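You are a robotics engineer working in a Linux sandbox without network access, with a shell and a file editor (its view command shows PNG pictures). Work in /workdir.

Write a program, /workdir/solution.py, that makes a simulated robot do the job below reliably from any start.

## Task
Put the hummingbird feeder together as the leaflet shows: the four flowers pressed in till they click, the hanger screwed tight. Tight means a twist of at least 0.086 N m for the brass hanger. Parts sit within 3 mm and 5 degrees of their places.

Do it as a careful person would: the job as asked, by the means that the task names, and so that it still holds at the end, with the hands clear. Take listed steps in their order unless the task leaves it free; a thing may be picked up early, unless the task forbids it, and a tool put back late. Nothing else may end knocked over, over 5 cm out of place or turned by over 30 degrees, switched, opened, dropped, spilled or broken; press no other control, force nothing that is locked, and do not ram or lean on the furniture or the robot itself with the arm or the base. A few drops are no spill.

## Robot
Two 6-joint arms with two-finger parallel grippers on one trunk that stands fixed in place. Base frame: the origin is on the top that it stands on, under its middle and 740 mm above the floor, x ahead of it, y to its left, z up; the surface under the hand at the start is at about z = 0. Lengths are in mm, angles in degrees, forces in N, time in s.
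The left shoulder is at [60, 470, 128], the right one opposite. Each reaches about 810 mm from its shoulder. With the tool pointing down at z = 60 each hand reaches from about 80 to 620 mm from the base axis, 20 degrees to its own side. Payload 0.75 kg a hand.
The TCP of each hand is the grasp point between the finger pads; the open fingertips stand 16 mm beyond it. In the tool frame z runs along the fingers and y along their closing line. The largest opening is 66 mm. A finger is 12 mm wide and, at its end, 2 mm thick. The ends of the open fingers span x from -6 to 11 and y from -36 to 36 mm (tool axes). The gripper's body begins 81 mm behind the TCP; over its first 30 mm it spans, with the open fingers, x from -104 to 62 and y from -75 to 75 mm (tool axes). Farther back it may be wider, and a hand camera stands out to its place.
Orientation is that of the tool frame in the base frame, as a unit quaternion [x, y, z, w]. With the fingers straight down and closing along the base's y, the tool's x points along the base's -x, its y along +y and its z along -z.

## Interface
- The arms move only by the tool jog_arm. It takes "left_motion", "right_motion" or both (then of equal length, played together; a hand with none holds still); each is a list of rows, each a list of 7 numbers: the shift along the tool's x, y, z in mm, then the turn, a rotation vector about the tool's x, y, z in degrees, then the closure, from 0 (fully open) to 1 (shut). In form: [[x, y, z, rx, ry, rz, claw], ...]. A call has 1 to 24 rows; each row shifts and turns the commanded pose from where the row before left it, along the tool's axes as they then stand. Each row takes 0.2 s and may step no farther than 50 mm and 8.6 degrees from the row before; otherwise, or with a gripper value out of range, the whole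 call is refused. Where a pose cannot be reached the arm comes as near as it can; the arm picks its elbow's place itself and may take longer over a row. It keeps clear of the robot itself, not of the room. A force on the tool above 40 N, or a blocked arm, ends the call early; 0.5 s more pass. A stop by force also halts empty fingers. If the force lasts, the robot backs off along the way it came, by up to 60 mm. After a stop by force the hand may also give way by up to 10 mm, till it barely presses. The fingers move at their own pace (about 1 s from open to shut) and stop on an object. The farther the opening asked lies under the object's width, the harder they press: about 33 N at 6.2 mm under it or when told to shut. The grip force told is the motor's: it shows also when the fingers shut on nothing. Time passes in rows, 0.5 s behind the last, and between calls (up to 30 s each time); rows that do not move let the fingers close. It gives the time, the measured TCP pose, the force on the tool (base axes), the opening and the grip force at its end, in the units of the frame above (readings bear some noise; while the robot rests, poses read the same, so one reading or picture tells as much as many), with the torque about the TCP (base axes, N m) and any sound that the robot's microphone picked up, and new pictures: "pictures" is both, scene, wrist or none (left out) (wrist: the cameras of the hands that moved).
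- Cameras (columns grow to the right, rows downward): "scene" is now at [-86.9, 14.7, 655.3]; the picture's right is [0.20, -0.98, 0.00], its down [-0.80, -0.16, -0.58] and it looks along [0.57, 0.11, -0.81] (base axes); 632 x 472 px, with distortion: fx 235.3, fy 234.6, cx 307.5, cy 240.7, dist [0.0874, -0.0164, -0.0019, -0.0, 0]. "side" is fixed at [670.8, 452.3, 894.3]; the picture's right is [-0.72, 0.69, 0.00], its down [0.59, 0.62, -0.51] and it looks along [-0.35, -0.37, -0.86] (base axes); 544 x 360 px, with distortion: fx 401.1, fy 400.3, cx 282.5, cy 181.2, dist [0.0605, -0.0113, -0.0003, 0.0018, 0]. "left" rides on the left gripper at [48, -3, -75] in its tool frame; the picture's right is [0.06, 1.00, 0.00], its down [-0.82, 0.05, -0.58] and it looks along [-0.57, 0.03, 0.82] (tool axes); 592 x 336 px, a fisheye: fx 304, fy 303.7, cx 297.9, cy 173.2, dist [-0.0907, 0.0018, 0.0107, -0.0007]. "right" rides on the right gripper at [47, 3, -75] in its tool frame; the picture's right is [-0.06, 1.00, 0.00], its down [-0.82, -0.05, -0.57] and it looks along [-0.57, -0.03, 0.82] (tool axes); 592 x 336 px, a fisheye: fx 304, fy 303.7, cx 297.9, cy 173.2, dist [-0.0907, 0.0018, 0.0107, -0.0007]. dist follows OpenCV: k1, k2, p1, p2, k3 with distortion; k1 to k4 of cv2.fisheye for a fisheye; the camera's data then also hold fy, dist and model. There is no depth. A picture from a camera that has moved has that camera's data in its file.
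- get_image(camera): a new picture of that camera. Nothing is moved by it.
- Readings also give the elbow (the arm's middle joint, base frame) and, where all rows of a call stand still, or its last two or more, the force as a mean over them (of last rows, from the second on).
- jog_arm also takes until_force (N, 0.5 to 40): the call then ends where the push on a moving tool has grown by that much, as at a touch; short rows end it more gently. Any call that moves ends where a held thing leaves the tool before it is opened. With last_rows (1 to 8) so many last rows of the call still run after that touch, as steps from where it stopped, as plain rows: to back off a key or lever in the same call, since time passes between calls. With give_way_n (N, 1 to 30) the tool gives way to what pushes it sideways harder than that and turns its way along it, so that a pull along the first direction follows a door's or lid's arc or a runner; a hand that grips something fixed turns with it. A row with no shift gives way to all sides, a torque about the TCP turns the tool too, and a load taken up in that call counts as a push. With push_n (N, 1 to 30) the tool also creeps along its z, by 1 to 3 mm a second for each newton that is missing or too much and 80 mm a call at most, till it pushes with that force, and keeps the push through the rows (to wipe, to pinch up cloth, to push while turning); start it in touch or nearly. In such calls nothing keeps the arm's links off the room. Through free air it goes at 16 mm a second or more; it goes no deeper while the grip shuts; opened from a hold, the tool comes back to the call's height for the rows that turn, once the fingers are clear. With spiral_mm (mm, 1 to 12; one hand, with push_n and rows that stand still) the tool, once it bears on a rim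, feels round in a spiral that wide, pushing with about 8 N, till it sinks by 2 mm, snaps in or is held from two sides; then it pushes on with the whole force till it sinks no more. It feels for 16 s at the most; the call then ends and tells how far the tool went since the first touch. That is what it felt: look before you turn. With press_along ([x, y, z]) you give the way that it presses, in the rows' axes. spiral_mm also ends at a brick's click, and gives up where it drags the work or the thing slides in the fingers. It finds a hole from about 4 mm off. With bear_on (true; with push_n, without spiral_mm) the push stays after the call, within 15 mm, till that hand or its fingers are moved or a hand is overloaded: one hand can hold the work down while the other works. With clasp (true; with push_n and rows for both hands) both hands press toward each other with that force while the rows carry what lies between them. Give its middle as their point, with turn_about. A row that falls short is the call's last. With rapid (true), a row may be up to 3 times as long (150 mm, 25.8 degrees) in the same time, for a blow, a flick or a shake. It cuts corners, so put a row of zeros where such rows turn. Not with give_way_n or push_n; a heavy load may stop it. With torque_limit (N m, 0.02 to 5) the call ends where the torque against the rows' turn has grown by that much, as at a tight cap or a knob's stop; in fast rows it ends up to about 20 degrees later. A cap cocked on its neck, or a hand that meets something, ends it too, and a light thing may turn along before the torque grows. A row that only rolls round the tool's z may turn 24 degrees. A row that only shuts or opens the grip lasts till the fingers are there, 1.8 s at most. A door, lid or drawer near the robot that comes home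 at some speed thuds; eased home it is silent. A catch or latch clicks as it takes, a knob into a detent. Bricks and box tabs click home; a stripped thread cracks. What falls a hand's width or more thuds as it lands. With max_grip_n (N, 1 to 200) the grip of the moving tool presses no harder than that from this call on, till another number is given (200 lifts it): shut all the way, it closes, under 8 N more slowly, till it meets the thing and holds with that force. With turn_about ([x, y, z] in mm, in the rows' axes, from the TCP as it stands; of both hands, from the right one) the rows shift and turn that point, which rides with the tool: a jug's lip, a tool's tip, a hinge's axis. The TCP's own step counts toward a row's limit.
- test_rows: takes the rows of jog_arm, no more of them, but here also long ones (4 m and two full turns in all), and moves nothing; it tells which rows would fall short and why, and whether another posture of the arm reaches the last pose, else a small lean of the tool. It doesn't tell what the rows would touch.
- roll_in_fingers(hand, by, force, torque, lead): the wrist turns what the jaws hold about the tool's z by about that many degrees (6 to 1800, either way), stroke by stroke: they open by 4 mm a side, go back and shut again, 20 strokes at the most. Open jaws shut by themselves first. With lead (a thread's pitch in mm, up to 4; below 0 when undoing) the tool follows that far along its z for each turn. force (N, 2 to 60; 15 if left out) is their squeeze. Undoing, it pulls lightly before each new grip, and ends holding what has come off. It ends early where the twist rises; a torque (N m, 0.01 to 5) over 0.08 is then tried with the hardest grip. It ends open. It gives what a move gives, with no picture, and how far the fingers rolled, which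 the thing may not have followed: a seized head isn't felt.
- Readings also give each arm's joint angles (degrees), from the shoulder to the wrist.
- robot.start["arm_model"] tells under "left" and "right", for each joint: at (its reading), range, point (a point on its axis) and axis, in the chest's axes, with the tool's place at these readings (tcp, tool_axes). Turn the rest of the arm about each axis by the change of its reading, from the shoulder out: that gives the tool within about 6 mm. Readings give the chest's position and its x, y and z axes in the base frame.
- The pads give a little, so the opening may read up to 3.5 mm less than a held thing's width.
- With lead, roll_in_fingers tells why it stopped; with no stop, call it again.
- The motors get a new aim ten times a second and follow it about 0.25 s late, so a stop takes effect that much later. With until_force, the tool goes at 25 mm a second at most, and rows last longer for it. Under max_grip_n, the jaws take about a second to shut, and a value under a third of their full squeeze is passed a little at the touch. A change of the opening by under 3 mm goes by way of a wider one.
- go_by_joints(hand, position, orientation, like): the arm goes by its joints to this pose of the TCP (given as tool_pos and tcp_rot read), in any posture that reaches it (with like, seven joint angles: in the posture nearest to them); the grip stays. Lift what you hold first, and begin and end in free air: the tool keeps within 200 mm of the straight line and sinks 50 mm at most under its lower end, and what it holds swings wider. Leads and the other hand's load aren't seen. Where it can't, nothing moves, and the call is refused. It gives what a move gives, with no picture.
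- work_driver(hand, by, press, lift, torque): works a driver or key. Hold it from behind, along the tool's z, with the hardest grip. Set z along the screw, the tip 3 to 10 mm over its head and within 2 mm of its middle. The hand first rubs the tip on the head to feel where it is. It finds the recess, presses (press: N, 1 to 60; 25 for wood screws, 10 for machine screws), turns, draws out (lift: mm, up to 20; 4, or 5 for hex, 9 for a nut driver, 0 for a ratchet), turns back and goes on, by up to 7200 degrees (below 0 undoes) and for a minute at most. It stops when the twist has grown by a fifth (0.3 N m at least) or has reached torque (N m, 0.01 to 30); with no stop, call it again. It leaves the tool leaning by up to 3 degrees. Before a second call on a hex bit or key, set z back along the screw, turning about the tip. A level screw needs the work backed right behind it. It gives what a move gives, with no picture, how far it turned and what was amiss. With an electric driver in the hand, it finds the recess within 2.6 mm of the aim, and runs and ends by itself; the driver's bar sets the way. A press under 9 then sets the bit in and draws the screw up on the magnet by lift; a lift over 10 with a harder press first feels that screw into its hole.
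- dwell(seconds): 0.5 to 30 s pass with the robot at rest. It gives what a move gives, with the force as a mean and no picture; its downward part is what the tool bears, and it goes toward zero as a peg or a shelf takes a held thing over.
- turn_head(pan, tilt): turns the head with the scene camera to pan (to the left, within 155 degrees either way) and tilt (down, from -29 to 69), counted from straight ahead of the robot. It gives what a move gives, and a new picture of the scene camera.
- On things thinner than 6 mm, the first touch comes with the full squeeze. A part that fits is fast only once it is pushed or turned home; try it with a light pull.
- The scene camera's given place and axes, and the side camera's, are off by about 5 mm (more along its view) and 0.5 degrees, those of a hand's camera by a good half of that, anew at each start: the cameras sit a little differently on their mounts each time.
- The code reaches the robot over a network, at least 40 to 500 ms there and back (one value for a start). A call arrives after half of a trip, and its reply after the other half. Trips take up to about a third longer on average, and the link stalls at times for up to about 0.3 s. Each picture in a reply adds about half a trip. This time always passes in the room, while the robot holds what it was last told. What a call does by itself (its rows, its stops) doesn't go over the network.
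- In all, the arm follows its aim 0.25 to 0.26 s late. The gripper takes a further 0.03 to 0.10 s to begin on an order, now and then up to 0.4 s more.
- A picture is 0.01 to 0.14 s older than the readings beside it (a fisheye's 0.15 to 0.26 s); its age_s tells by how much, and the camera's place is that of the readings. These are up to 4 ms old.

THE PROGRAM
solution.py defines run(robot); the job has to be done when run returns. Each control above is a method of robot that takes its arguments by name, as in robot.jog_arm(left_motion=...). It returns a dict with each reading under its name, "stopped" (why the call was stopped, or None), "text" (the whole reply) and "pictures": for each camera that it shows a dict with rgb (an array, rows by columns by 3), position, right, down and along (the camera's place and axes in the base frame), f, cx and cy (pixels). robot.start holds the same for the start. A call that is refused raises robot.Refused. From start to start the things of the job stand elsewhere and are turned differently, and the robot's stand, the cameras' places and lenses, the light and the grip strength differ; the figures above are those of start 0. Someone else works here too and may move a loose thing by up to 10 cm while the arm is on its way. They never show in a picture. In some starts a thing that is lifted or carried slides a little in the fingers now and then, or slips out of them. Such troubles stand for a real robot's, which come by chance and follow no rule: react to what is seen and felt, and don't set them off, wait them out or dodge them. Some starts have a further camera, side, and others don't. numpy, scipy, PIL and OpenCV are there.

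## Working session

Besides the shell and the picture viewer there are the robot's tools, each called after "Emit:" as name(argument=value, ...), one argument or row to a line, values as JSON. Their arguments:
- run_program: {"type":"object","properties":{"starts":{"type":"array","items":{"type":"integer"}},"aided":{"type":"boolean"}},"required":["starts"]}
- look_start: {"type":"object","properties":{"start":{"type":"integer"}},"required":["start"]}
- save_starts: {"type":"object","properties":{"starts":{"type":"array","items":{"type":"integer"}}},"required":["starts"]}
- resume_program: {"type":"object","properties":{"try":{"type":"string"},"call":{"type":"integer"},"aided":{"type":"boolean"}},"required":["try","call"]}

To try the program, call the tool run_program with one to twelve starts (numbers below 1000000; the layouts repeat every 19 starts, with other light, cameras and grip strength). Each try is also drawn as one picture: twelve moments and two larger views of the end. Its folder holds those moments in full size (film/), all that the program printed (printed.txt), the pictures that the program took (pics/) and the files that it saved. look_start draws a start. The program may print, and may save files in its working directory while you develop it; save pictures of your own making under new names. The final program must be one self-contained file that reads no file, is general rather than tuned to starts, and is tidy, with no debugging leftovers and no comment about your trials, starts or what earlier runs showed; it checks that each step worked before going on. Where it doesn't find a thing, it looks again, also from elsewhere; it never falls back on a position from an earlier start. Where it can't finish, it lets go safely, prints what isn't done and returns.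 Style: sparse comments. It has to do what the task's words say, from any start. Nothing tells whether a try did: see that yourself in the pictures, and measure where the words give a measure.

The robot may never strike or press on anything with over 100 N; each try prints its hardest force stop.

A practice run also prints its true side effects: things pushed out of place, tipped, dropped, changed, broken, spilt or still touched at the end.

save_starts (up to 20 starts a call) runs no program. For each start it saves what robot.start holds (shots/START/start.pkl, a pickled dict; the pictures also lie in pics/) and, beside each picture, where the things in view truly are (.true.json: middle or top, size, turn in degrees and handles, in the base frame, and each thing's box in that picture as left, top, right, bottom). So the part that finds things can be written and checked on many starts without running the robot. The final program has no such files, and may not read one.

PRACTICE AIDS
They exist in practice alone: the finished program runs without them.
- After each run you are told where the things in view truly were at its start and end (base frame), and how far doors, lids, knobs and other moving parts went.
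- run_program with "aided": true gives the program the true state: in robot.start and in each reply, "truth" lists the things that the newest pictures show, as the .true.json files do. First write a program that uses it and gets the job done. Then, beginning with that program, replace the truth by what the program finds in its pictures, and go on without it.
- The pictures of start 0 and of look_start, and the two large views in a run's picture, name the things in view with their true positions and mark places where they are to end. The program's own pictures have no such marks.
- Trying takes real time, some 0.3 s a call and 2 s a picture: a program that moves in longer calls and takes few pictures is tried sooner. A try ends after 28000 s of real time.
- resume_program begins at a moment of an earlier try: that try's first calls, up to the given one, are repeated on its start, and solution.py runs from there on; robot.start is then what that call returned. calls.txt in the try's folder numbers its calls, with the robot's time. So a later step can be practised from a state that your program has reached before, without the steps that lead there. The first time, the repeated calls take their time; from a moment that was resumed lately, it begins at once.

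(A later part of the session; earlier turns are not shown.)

Emit:
run_program(
  starts=[101,103,116,118],
  aided=true,
)

```text
start 101: the program ran to its end; ended at 727 s after 488 calls; force stops 0; side effects: none; picture: runs/014_start101/film.png
truly, at the start (base frame, mm): feeder basin middle [402.0, -95.0, 39.0], turned 88.0 degrees; feeder cover middle [380.0, 143.0, 14.0], turned 132.0 degrees; ant guard cup middle [154.0, 179.0, 11.0], turned 168.0 degrees; brass hanger middle [209.0, -300.0, 42.0], turned 160.0 degrees; feeder flower middle [211.0, -140.0, 12.0], turned 142.0 degrees; feeder flower middle [481.0, -364.0, 12.0], turned -77.0 degrees; feeder flower middle [262.0, -198.0, 12.0], turned -69.0 degrees; feeder flower middle [428.0, -288.0, 12.0], turned -46.0 degrees; drying board middle [320.0, -330.0, 14.0], turned -90.0 degrees; feeder leaflet middle [618.0, -67.0, 133.0], turned -92.0 degrees
truly, at the end (base frame, mm): feeder basin middle [224.0, 9.0, 39.0], turned 75.0 degrees; feeder cover middle [225.0, 9.0, 34.0], turned -75.0 degrees; ant guard cup middle [225.0, 9.0, 59.0], turned -152.0 degrees; brass hanger middle [149.0, -40.0, 29.0], turned 108.0 degrees; feeder flower middle [237.0, -37.0, 35.0], turned 134.0 degrees; feeder flower middle [212.0, 56.0, 35.0], turned 5.0 degrees; feeder flower middle [271.0, 22.0, 35.0], turned -115.0 degrees; feeder flower middle [178.0, -3.0, 35.0], turned -162.0 degrees; drying board middle [320.0, -330.0, 14.0], turned -90.0 degrees
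Setback: the cover is not where it was
Fitted the cover, 0.7 mm from its place.
Fitted the flower, 0.6 mm from its place.
Fitted the flower, 0.5 mm from its place.
Fitted the flower, 0.8 mm from its place.
Fitted the flower, 1.1 mm from its place.
Fitted the ant guard cup, 1.5 mm from its place.
Setback: the right arm cannot reach
Setback: the hanger is not where it was
Setback: no way to handle the hanger
Setback: no way to handle the hanger
Setback: no way to handle the hanger
Setback: no way to handle the hanger
Setback: no way to handle the hanger
Setback: no way to handle the hanger
Not done: hanger

start 103: the program ran to its end; ended at 1502 s after 967 calls; force stops 0; side effects: none; picture: runs/014_start103/film.png
truly, at the start (base frame, mm): feeder basin middle [444.0, 166.0, 39.0], turned -71.0 degrees; feeder cover middle [345.0, 431.0, 14.0], turned -59.0 degrees; ant guard cup middle [204.0, 234.0, 11.0], turned -2.0 degrees; brass hanger middle [411.0, -219.0, 58.0], turned 21.0 degrees; feeder flower middle [389.0, 11.0, 12.0], turned 12.0 degrees; feeder flower middle [128.0, -64.0, 12.0], turned -155.0 degrees; feeder flower middle [373.0, -383.0, 12.0], turned -146.0 degrees; feeder flower middle [530.0, -27.0, 12.0], turned 88.0 degrees; drying board middle [370.0, -180.0, 14.0], turned -90.0 degrees; feeder leaflet middle [704.0, 168.0, 133.0], turned -85.0 degrees
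truly, at the end (base frame, mm): feeder basin middle [217.0, 7.0, 39.0], turned 82.0 degrees; feeder cover middle [217.0, 7.0, 34.0], turned 24.0 degrees; ant guard cup middle [217.0, 7.0, 59.0], turned 119.0 degrees; brass hanger middle [217.0, 7.0, 115.0], turned -75.0 degrees; feeder flower middle [198.0, 51.0, 35.0], turned 173.0 degrees; feeder flower middle [237.0, -37.0, 35.0], turned 40.0 degrees; feeder flower middle [174.0, -13.0, 35.0], turned 45.0 degrees; feeder flower middle [261.0, 26.0, 35.0], turned 96.0 degrees; drying board middle [370.0, -180.0, 14.0], turned -90.0 degrees; feeder leaflet middle [704.0, 168.0, 133.0], turned -85.0 degrees
Fitted the cover, 0.9 mm from its place.
Fitted the flower, 0.7 mm from its place.
Setback: the flower does not sit right
Fitted the flower, 1.2 mm from its place.
Fitted the flower, 2.1 mm from its place.
Setback: the flower does not sit right
Fitted the flower, 0.8 mm from its place.
Fitted the ant guard cup, 1.6 mm from its place.
Setback: the hanger is not where it was
Setback: no hanger is to be seen
Setback: no hanger is to be seen
Setback: no hanger is to be seen
Setback: no hanger is to be seen
"solution.py", line 1670, in call
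    if s.last.get('clock', 0) > CLOCK_LIMIT: raise TimeoutError('clock')
                                             ^^^^^^^^^^^^^^^^^^^^^^^^^^^
TimeoutError: clock

start 116: the program ran to its end; ended at 1087 s after 880 calls; force stops 0; side effects: none; picture: runs/014_start116/film.png
truly, at the start (base frame, mm): feeder basin middle [402.0, 85.0, 39.0], turned -21.0 degrees; feeder cover middle [413.0, 483.0, 14.0], turned 17.0 degrees; ant guard cup middle [376.0, 285.0, 11.0], turned -107.0 degrees; brass hanger middle [400.0, -278.0, 58.0], turned 50.0 degrees; feeder flower middle [248.0, -258.0, 12.0], turned -168.0 degrees; feeder flower middle [496.0, -118.0, 12.0], turned 142.0 degrees; feeder flower middle [253.0, -342.0, 12.0], turned 149.0 degrees; feeder flower middle [211.0, -93.0, 12.0], turned 151.0 degrees; drying board middle [370.0, -180.0, 14.0], turned -90.0 degrees; feeder leaflet middle [675.0, 286.0, 133.0], turned -93.0 degrees
truly, at the end (base frame, mm): feeder basin middle [224.0, 14.0, 39.0], turned -46.0 degrees; feeder cover middle [224.0, 14.0, 34.0], turned -49.0 degrees; ant guard cup middle [224.0, 15.0, 59.0], turned -102.0 degrees; brass hanger middle [310.0, 290.0, 15.0], turned -76.0 degrees; feeder flower middle [261.0, 46.0, 35.0], turned -47.0 degrees; feeder flower middle [256.0, -22.0, 35.0], turned -158.0 degrees; feeder flower middle [193.0, 50.0, 35.0], turned -140.0 degrees; feeder flower middle [188.0, -17.0, 35.0], turned 146.0 degrees; drying board middle [370.0, -180.0, 14.0], turned -90.0 degrees; feeder leaflet middle [675.0, 286.0, 133.0], turned -93.0 degrees
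Fitted the cover, 0.7 mm from its place.
Fitted the flower, 0.4 mm from its place.
Fitted the flower, 1.3 mm from its place.
Fitted the flower, 1.9 mm from its place.
Setback: the flower does not sit right
Fitted the flower, 1.9 mm from its place.
Setback: the ant guard cup does not go in
Fitted the ant guard cup, 0.9 mm from its place.
Setback: the hanger is not where it was
Setback: the hanger is not where it was
Setback: the hanger is not where it was
Setback: the hanger is not where it was
Setback: the hanger is not where it was
Setback: no way to handle the hanger
Setback: no way to handle the hanger
Setback: no way to handle the hanger
Not done: hanger

start 118: the program ran to its end; ended at 568 s after 373 calls; force stops 0; side effects: none; picture: runs/014_start118/film.png
truly, at the start (base frame, mm): feeder basin middle [379.0, 40.0, 39.0], turned -40.0 degrees; feeder cover middle [366.0, 303.0, 14.0], turned -106.0 degrees; ant guard cup middle [195.0, 213.0, 11.0], turned -179.0 degrees; brass hanger middle [321.0, -431.0, 7.0], turned -8.0 degrees; feeder flower middle [200.0, -162.0, 12.0], turned 3.0 degrees; feeder flower middle [488.0, -372.0, 12.0], turned -152.0 degrees; feeder flower middle [174.0, -216.0, 12.0], turned -8.0 degrees; feeder flower middle [458.0, -152.0, 12.0], turned 34.0 degrees; drying board middle [351.0, -271.0, 14.0], turned -89.0 degrees; feeder leaflet middle [709.0, 126.0, 133.0], turned -89.0 degrees
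truly, at the end (base frame, mm): feeder basin middle [246.0, -38.0, 39.0], turned -58.0 degrees; feeder cover middle [250.0, -35.0, 78.0], turned 166.0 degrees; ant guard cup middle [195.0, 213.0, 11.0], turned -179.0 degrees; brass hanger middle [321.0, -431.0, 7.0], turned -8.0 degrees; feeder flower middle [222.0, -28.0, 115.0], turned -41.0 degrees; feeder flower middle [284.0, -6.0, 17.0], turned 17.0 degrees; feeder flower middle [238.0, 7.0, 59.0], turned -28.0 degrees; feeder flower middle [266.0, -76.0, 98.0], turned 86.0 degrees; drying board middle [351.0, -271.0, 14.0], turned -89.0 degrees
Fitted the cover, 0.6 mm from its place.
Fitted the flower, 0.7 mm from its place.
Fitted the flower, 1.1 mm from its place.
Fitted the flower, 0.6 mm from its place.
Setback: the flower does not sit right
Setback: the left arm cannot reach
Setback: the flower is not to be seen
Setback: no way to handle the flower
Setback: no way to handle the flower
Setback: no way to handle the flower
Setback: no way to handle the flower
Setback: no way to handle the flower
Not done: flower, ant guard cup, hanger
```

```bash
cd /workdir; cat v/mock_a.txt v/mock_b.txt | grep -v "grasp\|Fitted" | cut -c1-130 | head -90
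```

```text
== start 4
   put basin tilt 0 low 0.3 [219.13   1.9    0.  ]
   TOUCH 164 right table -11.6 [ 320.35 -431.76   17.3 ] hanger
   TOUCH 165 right table -5.0 [ 319.47 -430.64   23.99] hanger
   put hanger tilt 1 low 0.0 [ 190.9 -295.6    0. ]
The feeder is put together.
== end 4 on 8 turned 1631 clock 667 calls 304 pics 139 real 34 bias err 0.58
== start 9
   put basin tilt 0 low -0.2 [349.73 -20.39   0.  ]
   put basin tilt 1 low -0.8 [190.5  -95.27   0.  ]
The feeder is put together.
== end 9 on 8 turned 1632 clock 641 calls 288 pics 131 real 31 bias err 0.49
== start 11
   put basin tilt 1 low -0.3 [158.7   56.44   0.  ]
   put basin tilt 0 low -0.0 [217.63  -1.18   0.  ]
The feeder is put together.
== end 11 on 8 turned 1631 clock 661 calls 296 pics 136 real 34 bias err 0.62
== start 14
   put basin tilt 0 low 0.1 [214.59  71.61   0.  ]
   TOUCH 180 left hanger -15.7 [213.32  71.53 139.98] None
Setback: the hanger is not properly gripped
The feeder is put together.
== end 14 on 8 turned 1654 clock 656 calls 291 pics 127 real 36 bias err 0.53
== start 16
   put basin tilt 0 low 0.0 [227.68   1.51   0.  ]
   TOUCH 166 right table -11.6 [ 198.77 -264.35   18.53] hanger
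   TOUCH 170 right table -9.0 [427.93 -23.45  20.94] hanger
   put hanger tilt 96 low 0.2 [427.48 -14.99   0.  ]
   TOUCH 182 left table -11.6 [427.82 -16.71  17.25] hanger
   put hanger tilt 1 low 0.0 [290.27 219.38   0.  ]
   LIMIT [-34.98  32.19  60.83 -22.49 126.02 -26.24]
Setback: the left arm stopped: out of reach
The feeder is put together.
== end 16 on 8 turned 1631 clock 712 calls 317 pics 145 real 42 bias err 0.47
== start 18
   put basin tilt 1 low -0.3 [224.48  -0.8    0.  ]
Setback: no clear way for the left arm
The feeder is put together.
== end 18 on 8 turned 1655 clock 665 calls 305 pics 145 real 34 bias err 0.72
== start 5
   put basin tilt 0 low 0.0 [222.76  10.51   0.  ]
   put flower tilt 99 low 0.3 [453.8   42.19   0.  ]
   TOUCH 67 right hanger -4.0 [454.87   9.79  54.22] None
The feeder is put together.
== end 5 on 8 turned 1629 clock 659 calls 295 pics 135 real 38 bias err 0.67
== start 10
   put basin tilt 1 low -0.2 [ 169.86 -130.37    0.  ]
   put flower tilt 99 low 0.2 [310.32  97.53   0.  ]
   put basin tilt 0 low -0.0 [221.05   0.21   0.  ]
The feeder is put together.
== end 10 on 8 turned 1631 clock 708 calls 316 pics 142 real 39 bias err 0.41
== start 13
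   put basin tilt 0 low 2.0 [217.77  12.18   0.  ]
Setback: the flower does not sit right
   TOUCH 219 right hanger -13.3 [217.31  14.47 139.7 ] None
Setback: the hanger is not properly gripped
   TOUCH 220 right hanger -14.4 [216.91  13.29 140.16] None
   TOUCH 228 right hanger -14.1 [216.71  13.53 140.08] None
Setback: the hanger is not properly gripped
The feeder is put together.
== end 13 on 8 turned 1627 clock 773 calls 340 pics 160 real 47 bias err 0.83
== start 15
   put basin tilt 0 low -0.2 [210.24  26.05   0.  ]
   put basin tilt 0 low 0.1 [221.19   0.47   0.  ]
Setback: no way to handle the flower
Setback: no way to handle the flower
Setback: no way to handle the flower
Setback: no way to handle the flower
Setback: no way to handle the flower
Setback: no way to handle the flower
Setback: no way to handle the flower
Setback: no way to handle the flower
Setback: no way to handle the flower
Setback: no way to handle the flower
Setback: no way to handle the flower
Not done: flower, ant guard cup, hanger
== end 15 on 5 turned 0 clock 326 calls 135 pics 95 real 44 bias err 0.47
== start 17
   put basin tilt 1 low -1.0 [243.86 104.84   0.  ]
   put basin tilt 1 low -0.5 [262.86 -13.84   0.  ]
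The feeder is put together.
== end 17 on 8 turned 1630 clock 670 calls 302 pics 144 real 35 bias err 0.68
```

View /workdir/runs/014_start118/film.png

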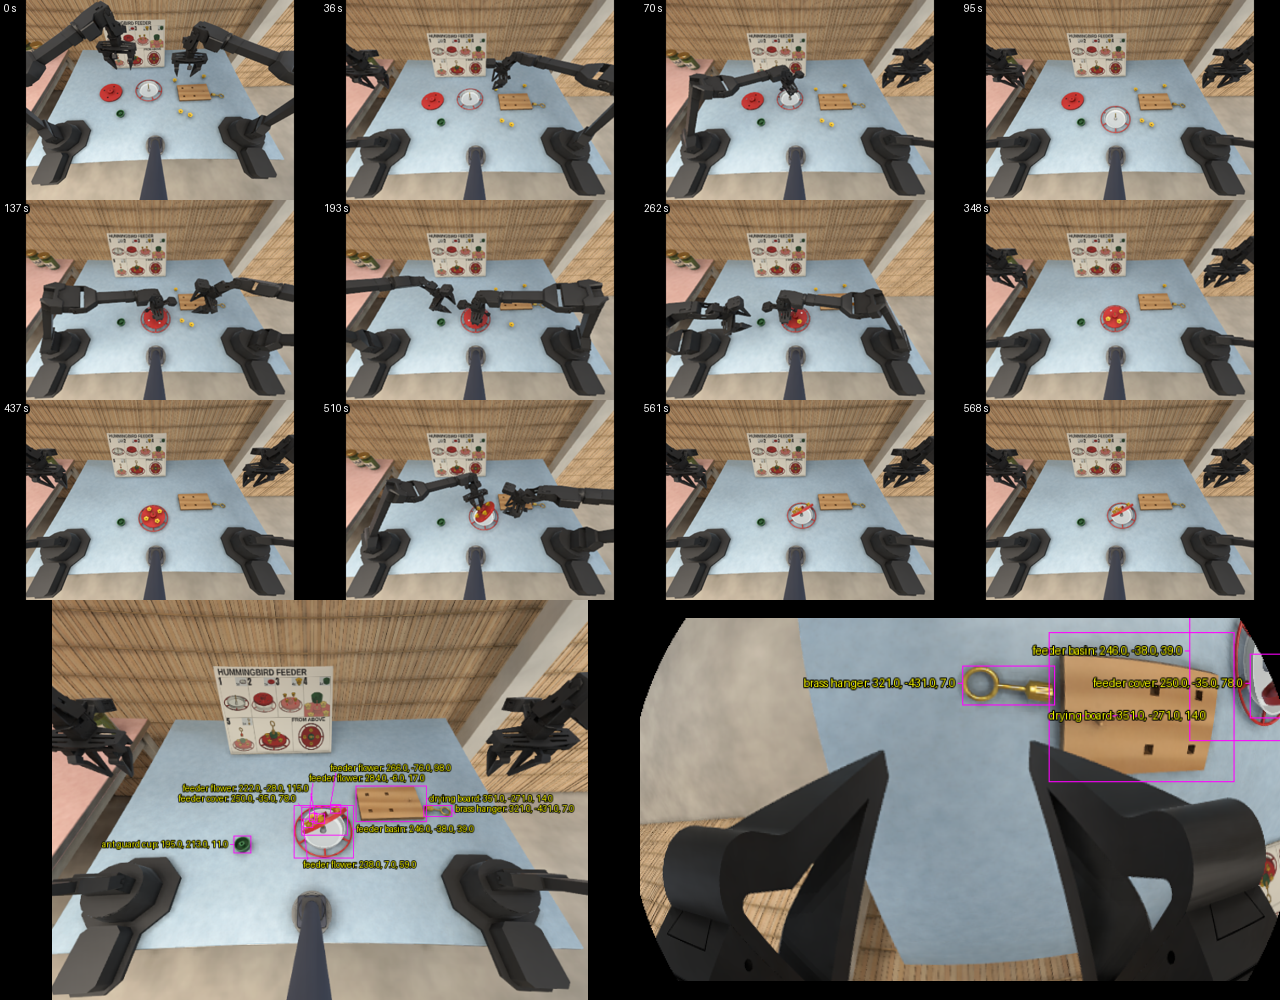

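```bash
cd /workdir && ls && ls runs | tail -20 && wc -l src/*.py && cat src/g_job.py
```

```text
__pycache__
an1.py
build.sh
dev.py
exp
kin.py
lg.py
mk.sh
mock.py
mont.py
obs.pkl
old
pics
plot.py
runs
shots
show.py
shp.py
solution.py
src
start0
sub.py
summ.py
t1.py
t10.py
t11.py
t12.py
t13.py
t14.py
t15.py
t16.py
t17.py
t18.py
t2.py
t3.py
t4.py
t5.py
t6.py
t7.py
t8.py
t9.py
v
012_start19
012_start21
012_start22
012_start23
012_start24
012_start26
012_start29
012_start31
012_start32
012_start34
012_start35
012_start37
013_start39
013_start42
013_start44
013_start45
014_start101
014_start103
014_start116
014_start118
  145 src/a_geom.py
  286 src/b_vision.py
  141 src/c_parts.py
  301 src/d_arm.py
  302 src/e_room.py
  102 src/f_plan.py
  379 src/g_job.py
 1656 total


# ---------------------------------------------------------------- the job

HOVER, DIP = 5.0, 6.5
TIGHT = 0.16


def reconcile(things, sights):
    """The poses of a part and of the part it goes on, from (view, thing, fit) triples, with each view's own error taken out."""
    centre = things[0].pose.p
    spread = [30] * 3 + [1] * 3 + [30, 30, 0.2, 0.002, 0.002, 1] + ([1.5] * 3 + [0.007] * 3) * 2
    H, g = np.diag(1 / np.square(spread)), np.zeros(24)
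    for k, view, thing, found in sights:
        middle = Pose(thing.shape.middle)
        guess = thing.pose * middle
        J = np.zeros((6, 24))
        for first in (6 * things.index(thing), 12 + 6 * k):
            J[:, first:first + 6] = np.eye(6)
            J[:3, first + 3:first + 6] = np.cross(np.eye(3), guess.p - centre).T
        weighted = J.T @ np.linalg.inv(found.spread(view))
        H += weighted @ J
        g += weighted @ guess.error_to(found.pose * middle)
    steps = np.linalg.solve(H, g).reshape(4, 6)
    return [Pose(centre + step[:3], exp(step[3:])) * thing.pose.shifted(-centre) for thing, step in zip(things, steps)]


class Job:
    def __init__(self, robot):
        self.robot = robot
        self.arms = [Arm(robot, side) for side in ('left', 'right')]
        self.room = Room(self.arms)
        self.finder, self.planner = Finder(robot, self.room), Planner(self.room)
        self.calibrated = False
        self.setbacks = self.misses = 0
        self.twists = []

    def remaining(self):
        fitted = [thing.kind for thing in self.room.feeder]
        return [kind for kind in STEPS for _ in range(kind.count - fitted.count(kind))]

    def run(self):
        rounds = 0
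        while self.remaining() and self.setbacks < 8 and rounds < 60:
            rounds += 1
            self.planner.daring = 2 * self.setbacks
            if not self.attempt(self.advance, self.remaining()[0]):
                self.setbacks += 1
                for arm in self.arms:
                    self.attempt(self.recover, arm)
        for arm in self.arms:
            if arm.held and not self.attempt(self.put_aside, arm):
                self.attempt(self.lower_and_let_go, arm)
            self.attempt(self.room.park, arm)
        if self.remaining():
            print('Not done:', ', '.join(kind.name for kind in self.remaining()))
        else:
            print('The feeder is put together.')

    def attempt(self, action, *arguments):
        try:
            action(*arguments)
            return True
        except (Setback, self.robot.Refused) as setback:
            print('Setback:', setback)
            return False

    def advance(self, kind):
        """Looks round, then moves one thing: a part toward its seat, or the basin to where both arms reach it."""
        room, planner = self.room, self.planner
        if not self.calibrated:
            self.finder.calibrate()
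            self.calibrated = True
        self.finder.survey(kind)
        arm = next((arm for arm in self.arms if arm.held), None)
        thing = arm.held if arm else self.choose(kind)
        seats = self.seats(thing)
        if not arm:
            costs, hands = planner.ways(thing, thing.pose)
            if thing.kind is HANGER and norm(thing.pose.p - seats[0].p) < 6:
                return self.resume_screwing(thing, costs, hands)
            k, hold = planner.plan(thing, seats, costs)[:2]
            arm = self.arms[k]
            self.grasp(arm, thing, thing.kind.holds[hold][0], hands[k, hold])
            arm.held, self.misses = thing, 0
            self.lift(arm)
        self.check_hold(arm, arm.look())
        target, hand, final = planner.plan(thing, seats, self.present_hold(arm), regrasp=self.misses > 1)[2:]
        if final and thing.kind is not BASIN:
            self.mount(arm, target, hand)
        else:
            self.set_down(arm, target, hand)

    def choose(self, kind):
        basin = self.room.feeder[0]
        _, lack, present_lack = self.planner.basin_spot(basin)
        pressing = lack < 10 or kind is CUP or self.setbacks > 1
        if kind is not HANGER and present_lack > lack + (12 if pressing else 40):
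            return basin
        between_arms = np.mean([arm.home.p for arm in self.arms], axis=0) - 80 * EX
        parts = sorted((thing for thing in self.room.loose if thing.kind is kind), key=lambda t: norm(t.pose.p - between_arms))
        if not parts:
            raise Setback(f'no {kind.name} is to be seen')
        return parts[self.setbacks // 3 % len(parts)]

    def seats(self, thing):
        kind, feeder = thing.kind, self.room.feeder
        if kind is BASIN:
            return [Pose(self.planner.basin_spot(thing)[0])]
        points = feeder[1].pose(PORTS) if kind is FLOWER else [feeder[0].pose.p]
        taken = [part.pose.p for part in feeder if part.kind is kind]
        return [Pose(point * LEVEL + kind.seat * UP) for point in points if all(norm((point - p) * LEVEL) > 20 for p in taken)]

    # Taking and leaving

    def grasp(self, arm, thing, grip, hand):
        self.room.park(self.room.partner(arm))
        arm.opening = grip.opening
        self.room.travel(arm, hand.backed(60))
        arm.grip = grip
        for back in (22, 0):
            hand = self.retarget(arm, thing, hand)
            arm.line(hand.backed(back))
        self.close_on(arm, thing, hand)

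    def retarget(self, arm, thing, hand):
        """Looks at the thing again, and gives the hand's pose for where it is now."""
        view = self.room.isolate(arm.look(), thing)
        found = locate(view, thing, 25, slack=(15, 15, 6), tilt=5 if thing.pose.p[2] > 19 else 1.5, yaw=8)
        if not found.good() or norm((found.pose.p - thing.pose.p) * LEVEL) > 22:
            self.finder.forget(thing)
            raise Setback(f'the {thing.kind.name} is not where it was')
        pose, line = turned_right(view, thing.kind, found).pose, None
        self.room.place(thing, upright(pose.p, pose.yaw) if thing.kind is BASIN else pose)
        if stance(pose) % 180:
            line = heading(pose.axis) + 90
        elif arm.grip.yaw is not None:
            line = heading(pose.R[:, 1]) + arm.grip.yaw
        spin = 0 if line is None else wrap(line - heading(hand.R[:, 1]), 180)
        return hand_on(arm.grip, pose, turn(UP, spin) @ hand.R)

    def close_on(self, arm, thing, hand):
        arm.settle(self.retarget(arm, thing, hand), 1.3)
        arm.in_hand = arm.pose.inv() * thing.pose
        arm.open(0)
        if abs(arm.width - arm.grip.width + 0.5) > 3.5:
            raise Setback(f'the {thing.kind.name} is not properly gripped')

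    def lift(self, arm):
        part = arm.pose * arm.in_hand
        on_rod = norm((part.p - self.room.feeder[0].pose.p) * LEVEL) < 10 and arm.held.kind is not BASIN
        arm.line(arm.pose.shifted(max(20, on_rod * (arm.held.kind.mouth + 10 - part.p[2])) * UP))

    def check_hold(self, arm, view):
        """Sees how the thing lies in the fingers; it may have slid or swung."""
        thing = arm.held
        if not arm.holding:
            raise Setback(f'the {thing.kind.name} has left the fingers')
        view, shape = self.room.isolate(view, thing), thing.kind.shape
        found = fit([view], shape, arm.pose * arm.in_hand, tilt=10, spin=10)
        if not found.good(0.75):
            pinch = Pose(arm.grip.pinch)
            guesses = [arm.pose * pinch * Pose(slide * UP, turn(EY, pivot)) * pinch.inv() * arm.in_hand
                       for slide, pivot in zip(*combinations([0, 7], [0, -15, 15, -35, 35, -60, 60]))]
            found = max(found, search(view, shape, guesses, 8, keep=6, tilt=10, spin=10), key=Fit.merit)
        if found.good(0.5):
            arm.in_hand = arm.pose.inv() * found.pose
        self.room.place(thing, arm.pose * arm.in_hand)
        return found

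    def present_hold(self, arm):
        """Costs by arm and hold that leave only the one nearest to how the thing is held."""
        axis, holds = arm.in_hand.axis, arm.held.kind.holds
        lean = np.degrees(np.arctan2(-axis[0], -axis[2]))
        off = [abs(wrap(lean - other)) + 1000 * (grip is not arm.grip) for grip, other in holds]
        costs = np.full((2, len(holds)), np.inf)
        costs[self.arms.index(arm), np.argmin(off)] = 0
        return costs

    def carrying_to(self, arm, target, hand):
        """The pose near that hand which has the held thing at the target's point and along its axis."""
        part = hand * arm.in_hand
        part = Pose(target.p, swing(part.axis, target.axis) @ part.R)
        if arm.held.kind is COVER:
            # The leaflet has the ports in line with the basin's spokes.
            part = Pose(part.p, turn(UP, wrap(self.room.feeder[0].pose.yaw - part.yaw, 30)) @ part.R)
        return part * arm.in_hand.inv()

    def set_down(self, arm, target, hand):
        thing = arm.held
        self.room.travel(arm, self.carrying_to(arm, target.shifted(20 * UP), hand))
        self.check_hold(arm, arm.look())
        arm.line(self.carrying_to(arm, target.shifted(6 * UP), arm.pose), 7)
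        arm.line(self.carrying_to(arm, target.shifted(-2 * UP), arm.pose), 3, learn=False)
        rest = arm.pose * arm.in_hand
        self.room.place(thing, Pose(rest.p * LEVEL + target.p * UP, swing(rest.axis, target.axis) @ rest.R))
        self.finder.forget(thing)
        self.let_go(arm)

    def let_go(self, arm):
        if arm.opening == 0:
            arm.press(2)
        arm.held = None
        arm.open(max(arm.grip.opening, min(arm.width + 10, OPENING) * (arm.opening == 0)))
        arm.grip = None
        arm.line(arm.chain.within_reach(arm.pose.backed(45)), 8)

    def recover(self, arm):
        """Brings the hand into free air after a setback, still holding what it holds."""
        if arm.held and arm.holding:
            self.lift(arm)
        elif arm.grip:
            if arm.held:
                below = arm.pose * arm.in_hand
                self.room.place(arm.held, upright(below.p * LEVEL, below.yaw))
                self.finder.forget(arm.held)
            self.let_go(arm)

    def put_aside(self, arm):
        kind = arm.held.kind
        spots = [kind.resting(spot, tilt, yaw) for spot in self.planner.free_spots(arm.held)
                 for tilt in kind.tilts for yaw in range(0, 360 if tilt % 180 else 1, 45)]
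        self.set_down(arm, *self.planner.plan(arm.held, spots or [kind.resting(arm.pose.p * LEVEL, 0, 0)], self.present_hold(arm))[2:4])

    def lower_and_let_go(self, arm):
        drop = self.room.gaps(arm.pose, arm.balls(), arm.held).min()
        arm.line(arm.pose.shifted(-excess(drop) * UP), learn=False)
        self.let_go(arm)

    # Putting together

    def measure(self, arm, thing, anchor):
        """Both hands' cameras tell where the thing is against the part it goes on."""
        views = [arm.look(), self.room.partner(arm).look()]
        if arm.held:
            self.check_hold(arm, views[0])
        sights = []
        for k, whole in enumerate(views):
            view = self.room.isolate(whole, anchor)
            found, shift = locate(view, anchor, 25, slack=6, tilt=1.5, spin=10), np.zeros(3)
            if found.good(0.5, 80):
                sights.append((k, view, anchor, found))
                shift = (found.pose.p - anchor.pose.p) * (k or not arm.held)
            view = self.room.isolate(whole, thing)
            found = locate(view, thing, 8, shift, slack=6, tilt=8, spin=10)
            if found.good(0.5, 20):
                sights.append((k, view, thing, found))
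        for subject in (anchor, thing):
            if not any(sight[2] is subject for sight in sights):
                if subject is not arm.held:
                    self.finder.forget(subject)
                raise Setback(f'the {subject.kind.name} is not to be seen')
        thing.pose, base = reconcile([thing, anchor], sights)
        self.room.place(anchor, upright(base.p * LEVEL + anchor.kind.seat * UP, base.yaw))
        arm.in_hand = arm.pose.inv() * thing.pose

    def mount(self, arm, seat, hand):
        thing, room = arm.held, self.room
        kind, anchor = thing.kind, room.feeder[:2][-1]
        on_anchor = anchor.pose.inv() * seat
        depth = kind.mouth - kind.seat
        room.travel(arm, self.carrying_to(arm, seat.shifted((depth + 18) * UP), hand))
        room.face(room.partner(arm), seat.p * LEVEL + (0.6 * kind.mouth + 10) * UP, 250, 30)
        self.misses += 1
        arm.heard = ''
        self.enter(arm, anchor, on_anchor.shifted(depth * UP))
        if kind is HANGER:
            return self.screw(arm, thing)
        arm.line(self.carrying_to(arm, (anchor.pose * on_anchor).shifted(-UP), arm.pose), 5, learn=False)
        for force in (9, 12, 15, 18) if kind is FLOWER else [7]:
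            if 'snap' not in arm.heard:
                arm.press(force)
        thing.pose = Pose((anchor.pose * on_anchor).p, (arm.pose * arm.in_hand).R)
        self.let_go(arm)
        self.accept(arm, thing, anchor, on_anchor, 1 if kind is FLOWER and 'snap' not in arm.heard else 2.5)

    def enter(self, arm, anchor, mouth):
        """Lines the held part up over the mouth and dips it; after a miss it lifts and tries a little aside."""
        thing = arm.held
        for attempt in range(9):
            aside = turn(UP, 137.5 * attempt) @ EX * (0.4 + 0.15 * attempt) * (attempt > 1)
            self.line_up(arm, anchor, mouth.shifted(aside))
            before = arm.q
            part = arm.pose(arm.in_hand.p)
            arm.dip(part, part[2] - (anchor.pose * mouth).p[2] + DIP)
            self.measure(arm, thing, anchor)
            off = thing.pose.p - (anchor.pose * mouth).p
            if off[2] < -1.7 and norm(off[:2]) < 6:
                return
            arm.follow(np.array([np.r_[arm.q[0], before[1] - 0.1, arm.q[2:]]]) + arm.bias, learn=False)
        raise Setback(f'the {thing.kind.name} does not go in')

    def line_up(self, arm, anchor, mouth):
        """Brings the held part a little above the mouth, onto the arc along which it will dip."""
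        thing = arm.held
        for _ in range(6):
            self.measure(arm, thing, anchor)
            target, sinking = anchor.pose * mouth, arm.dip_per_degree(thing.pose.p)
            rise, height = sinking / sinking[2], thing.pose.p[2] - target.p[2]
            goal = self.carrying_to(arm, target.shifted(HOVER * rise), arm.pose)
            shift = target.p + height * rise - thing.pose.p
            if norm(shift) > 6 or abs(height - HOVER) > 4 or np.degrees(norm(arm.pose.error_to(goal)[3:])) > 2.2:
                if self.room.gaps(goal, hand_balls(arm.width), thing).min() < 0:
                    raise Setback(f'no room to line up the {thing.kind.name}')
                arm.line(goal, 6)
            elif norm(shift) > 0.7:
                arm.nudge(thing.pose.p, shift)
            if norm(shift) < 1.5 and abs(height - HOVER) < 4:
                return

    def accept(self, arm, thing, anchor, on_anchor, within):
        """Counts the part as fitted once it is seen to sit in its place."""
        self.measure(arm, thing, anchor)
        seat = anchor.pose * on_anchor
        off = thing.pose.p - seat.p
        if norm(off[:2]) > 2.5 or abs(off[2]) > within or thing.pose.tilt > 4.5:
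            raise Setback(f'the {thing.kind.name} does not sit right')
        thing.pose = upright(seat.p, thing.pose.yaw)
        if thing.kind is COVER:
            thing.shape = COVER_ON_BASIN
        self.room.loose.remove(thing)
        self.room.feeder.append(thing)
        self.setbacks = 0
        print(f'Fitted the {thing.kind.name}, {norm(off):.1f} mm from its place.')

    def resume_screwing(self, hanger, costs, hands):
        ring = HANGER.grips[0]
        hold = HANGER.holds.index((ring, 0))
        k = np.argmin(costs[:, hold])
        if np.isinf(costs[k, hold]):
            raise Setback('the hanger is out of reach')
        self.grasp(self.arms[k], hanger, ring, hands[k, hold])
        self.screw(self.arms[k], hanger)

    def screw(self, arm, hanger):
        """Half turns with regrips, pressing down so that the feeder does not turn along."""
        room = self.room
        room.park(room.partner(arm))
        arm.held = None
        for stroke in range(14):
            if self.stroke(arm, hanger, -150 - arm.q[5] if stroke == 0 else 0):
                break
            arm.press(2)
            arm.open(50)
            arm.send([arm.aim - [0, 0, 0, 0, 0, 180]])
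            self.close_on(arm, hanger, Pose(R=hand_turn(heading(arm.pose.R[:, 1]) - 90)))
        else:
            raise Setback('the hanger does not get tight')
        self.let_go(arm)
        room.face(room.partner(arm), hanger.pose.p, 270, 30)
        self.accept(arm, hanger, room.feeder[1], Pose((HANGER.seat - COVER.seat) * UP), 2)

    def stroke(self, arm, hanger, back):
        """Turns the hanger about its own axis to the wrist's end; True once the twist shows that it is tight."""
        start, roll, done = arm.pose, arm.q[5], 0
        centre = Pose((start * arm.in_hand).p)

        def twist(to, force):
            angles = np.linspace(done, to, int(abs(to - done) / 7.6) + 2)[1:]
            path = arm.chain.joints(centre * Pose(R=turn(UP, -angles)) * centre.inv() * start, roll + angles)
            arm.send([arm.pushing_aim(q, force) for q in path - arm.bias], wait=1)
            if not arm.holding:
                raise Setback('the hanger has left the fingers')
            hanger.pose = arm.pose * arm.in_hand
            return to

        done = twist(back, 5)
        while roll + done < 149:
            free = np.median(self.twists + [0.08] * 3)
            seating = np.mean(self.twists[-2:] or 0) > free + 0.06
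            done = twist(min(done + (6 if seating else 30), 150 - roll), 16 if seating else 12)
            self.twists.append(arm.twist)
            if len(self.twists) > 3 and np.mean(self.twists[-3:]) > free + TIGHT:
                return True
        return False


def run(robot):
    Job(robot).run()
```

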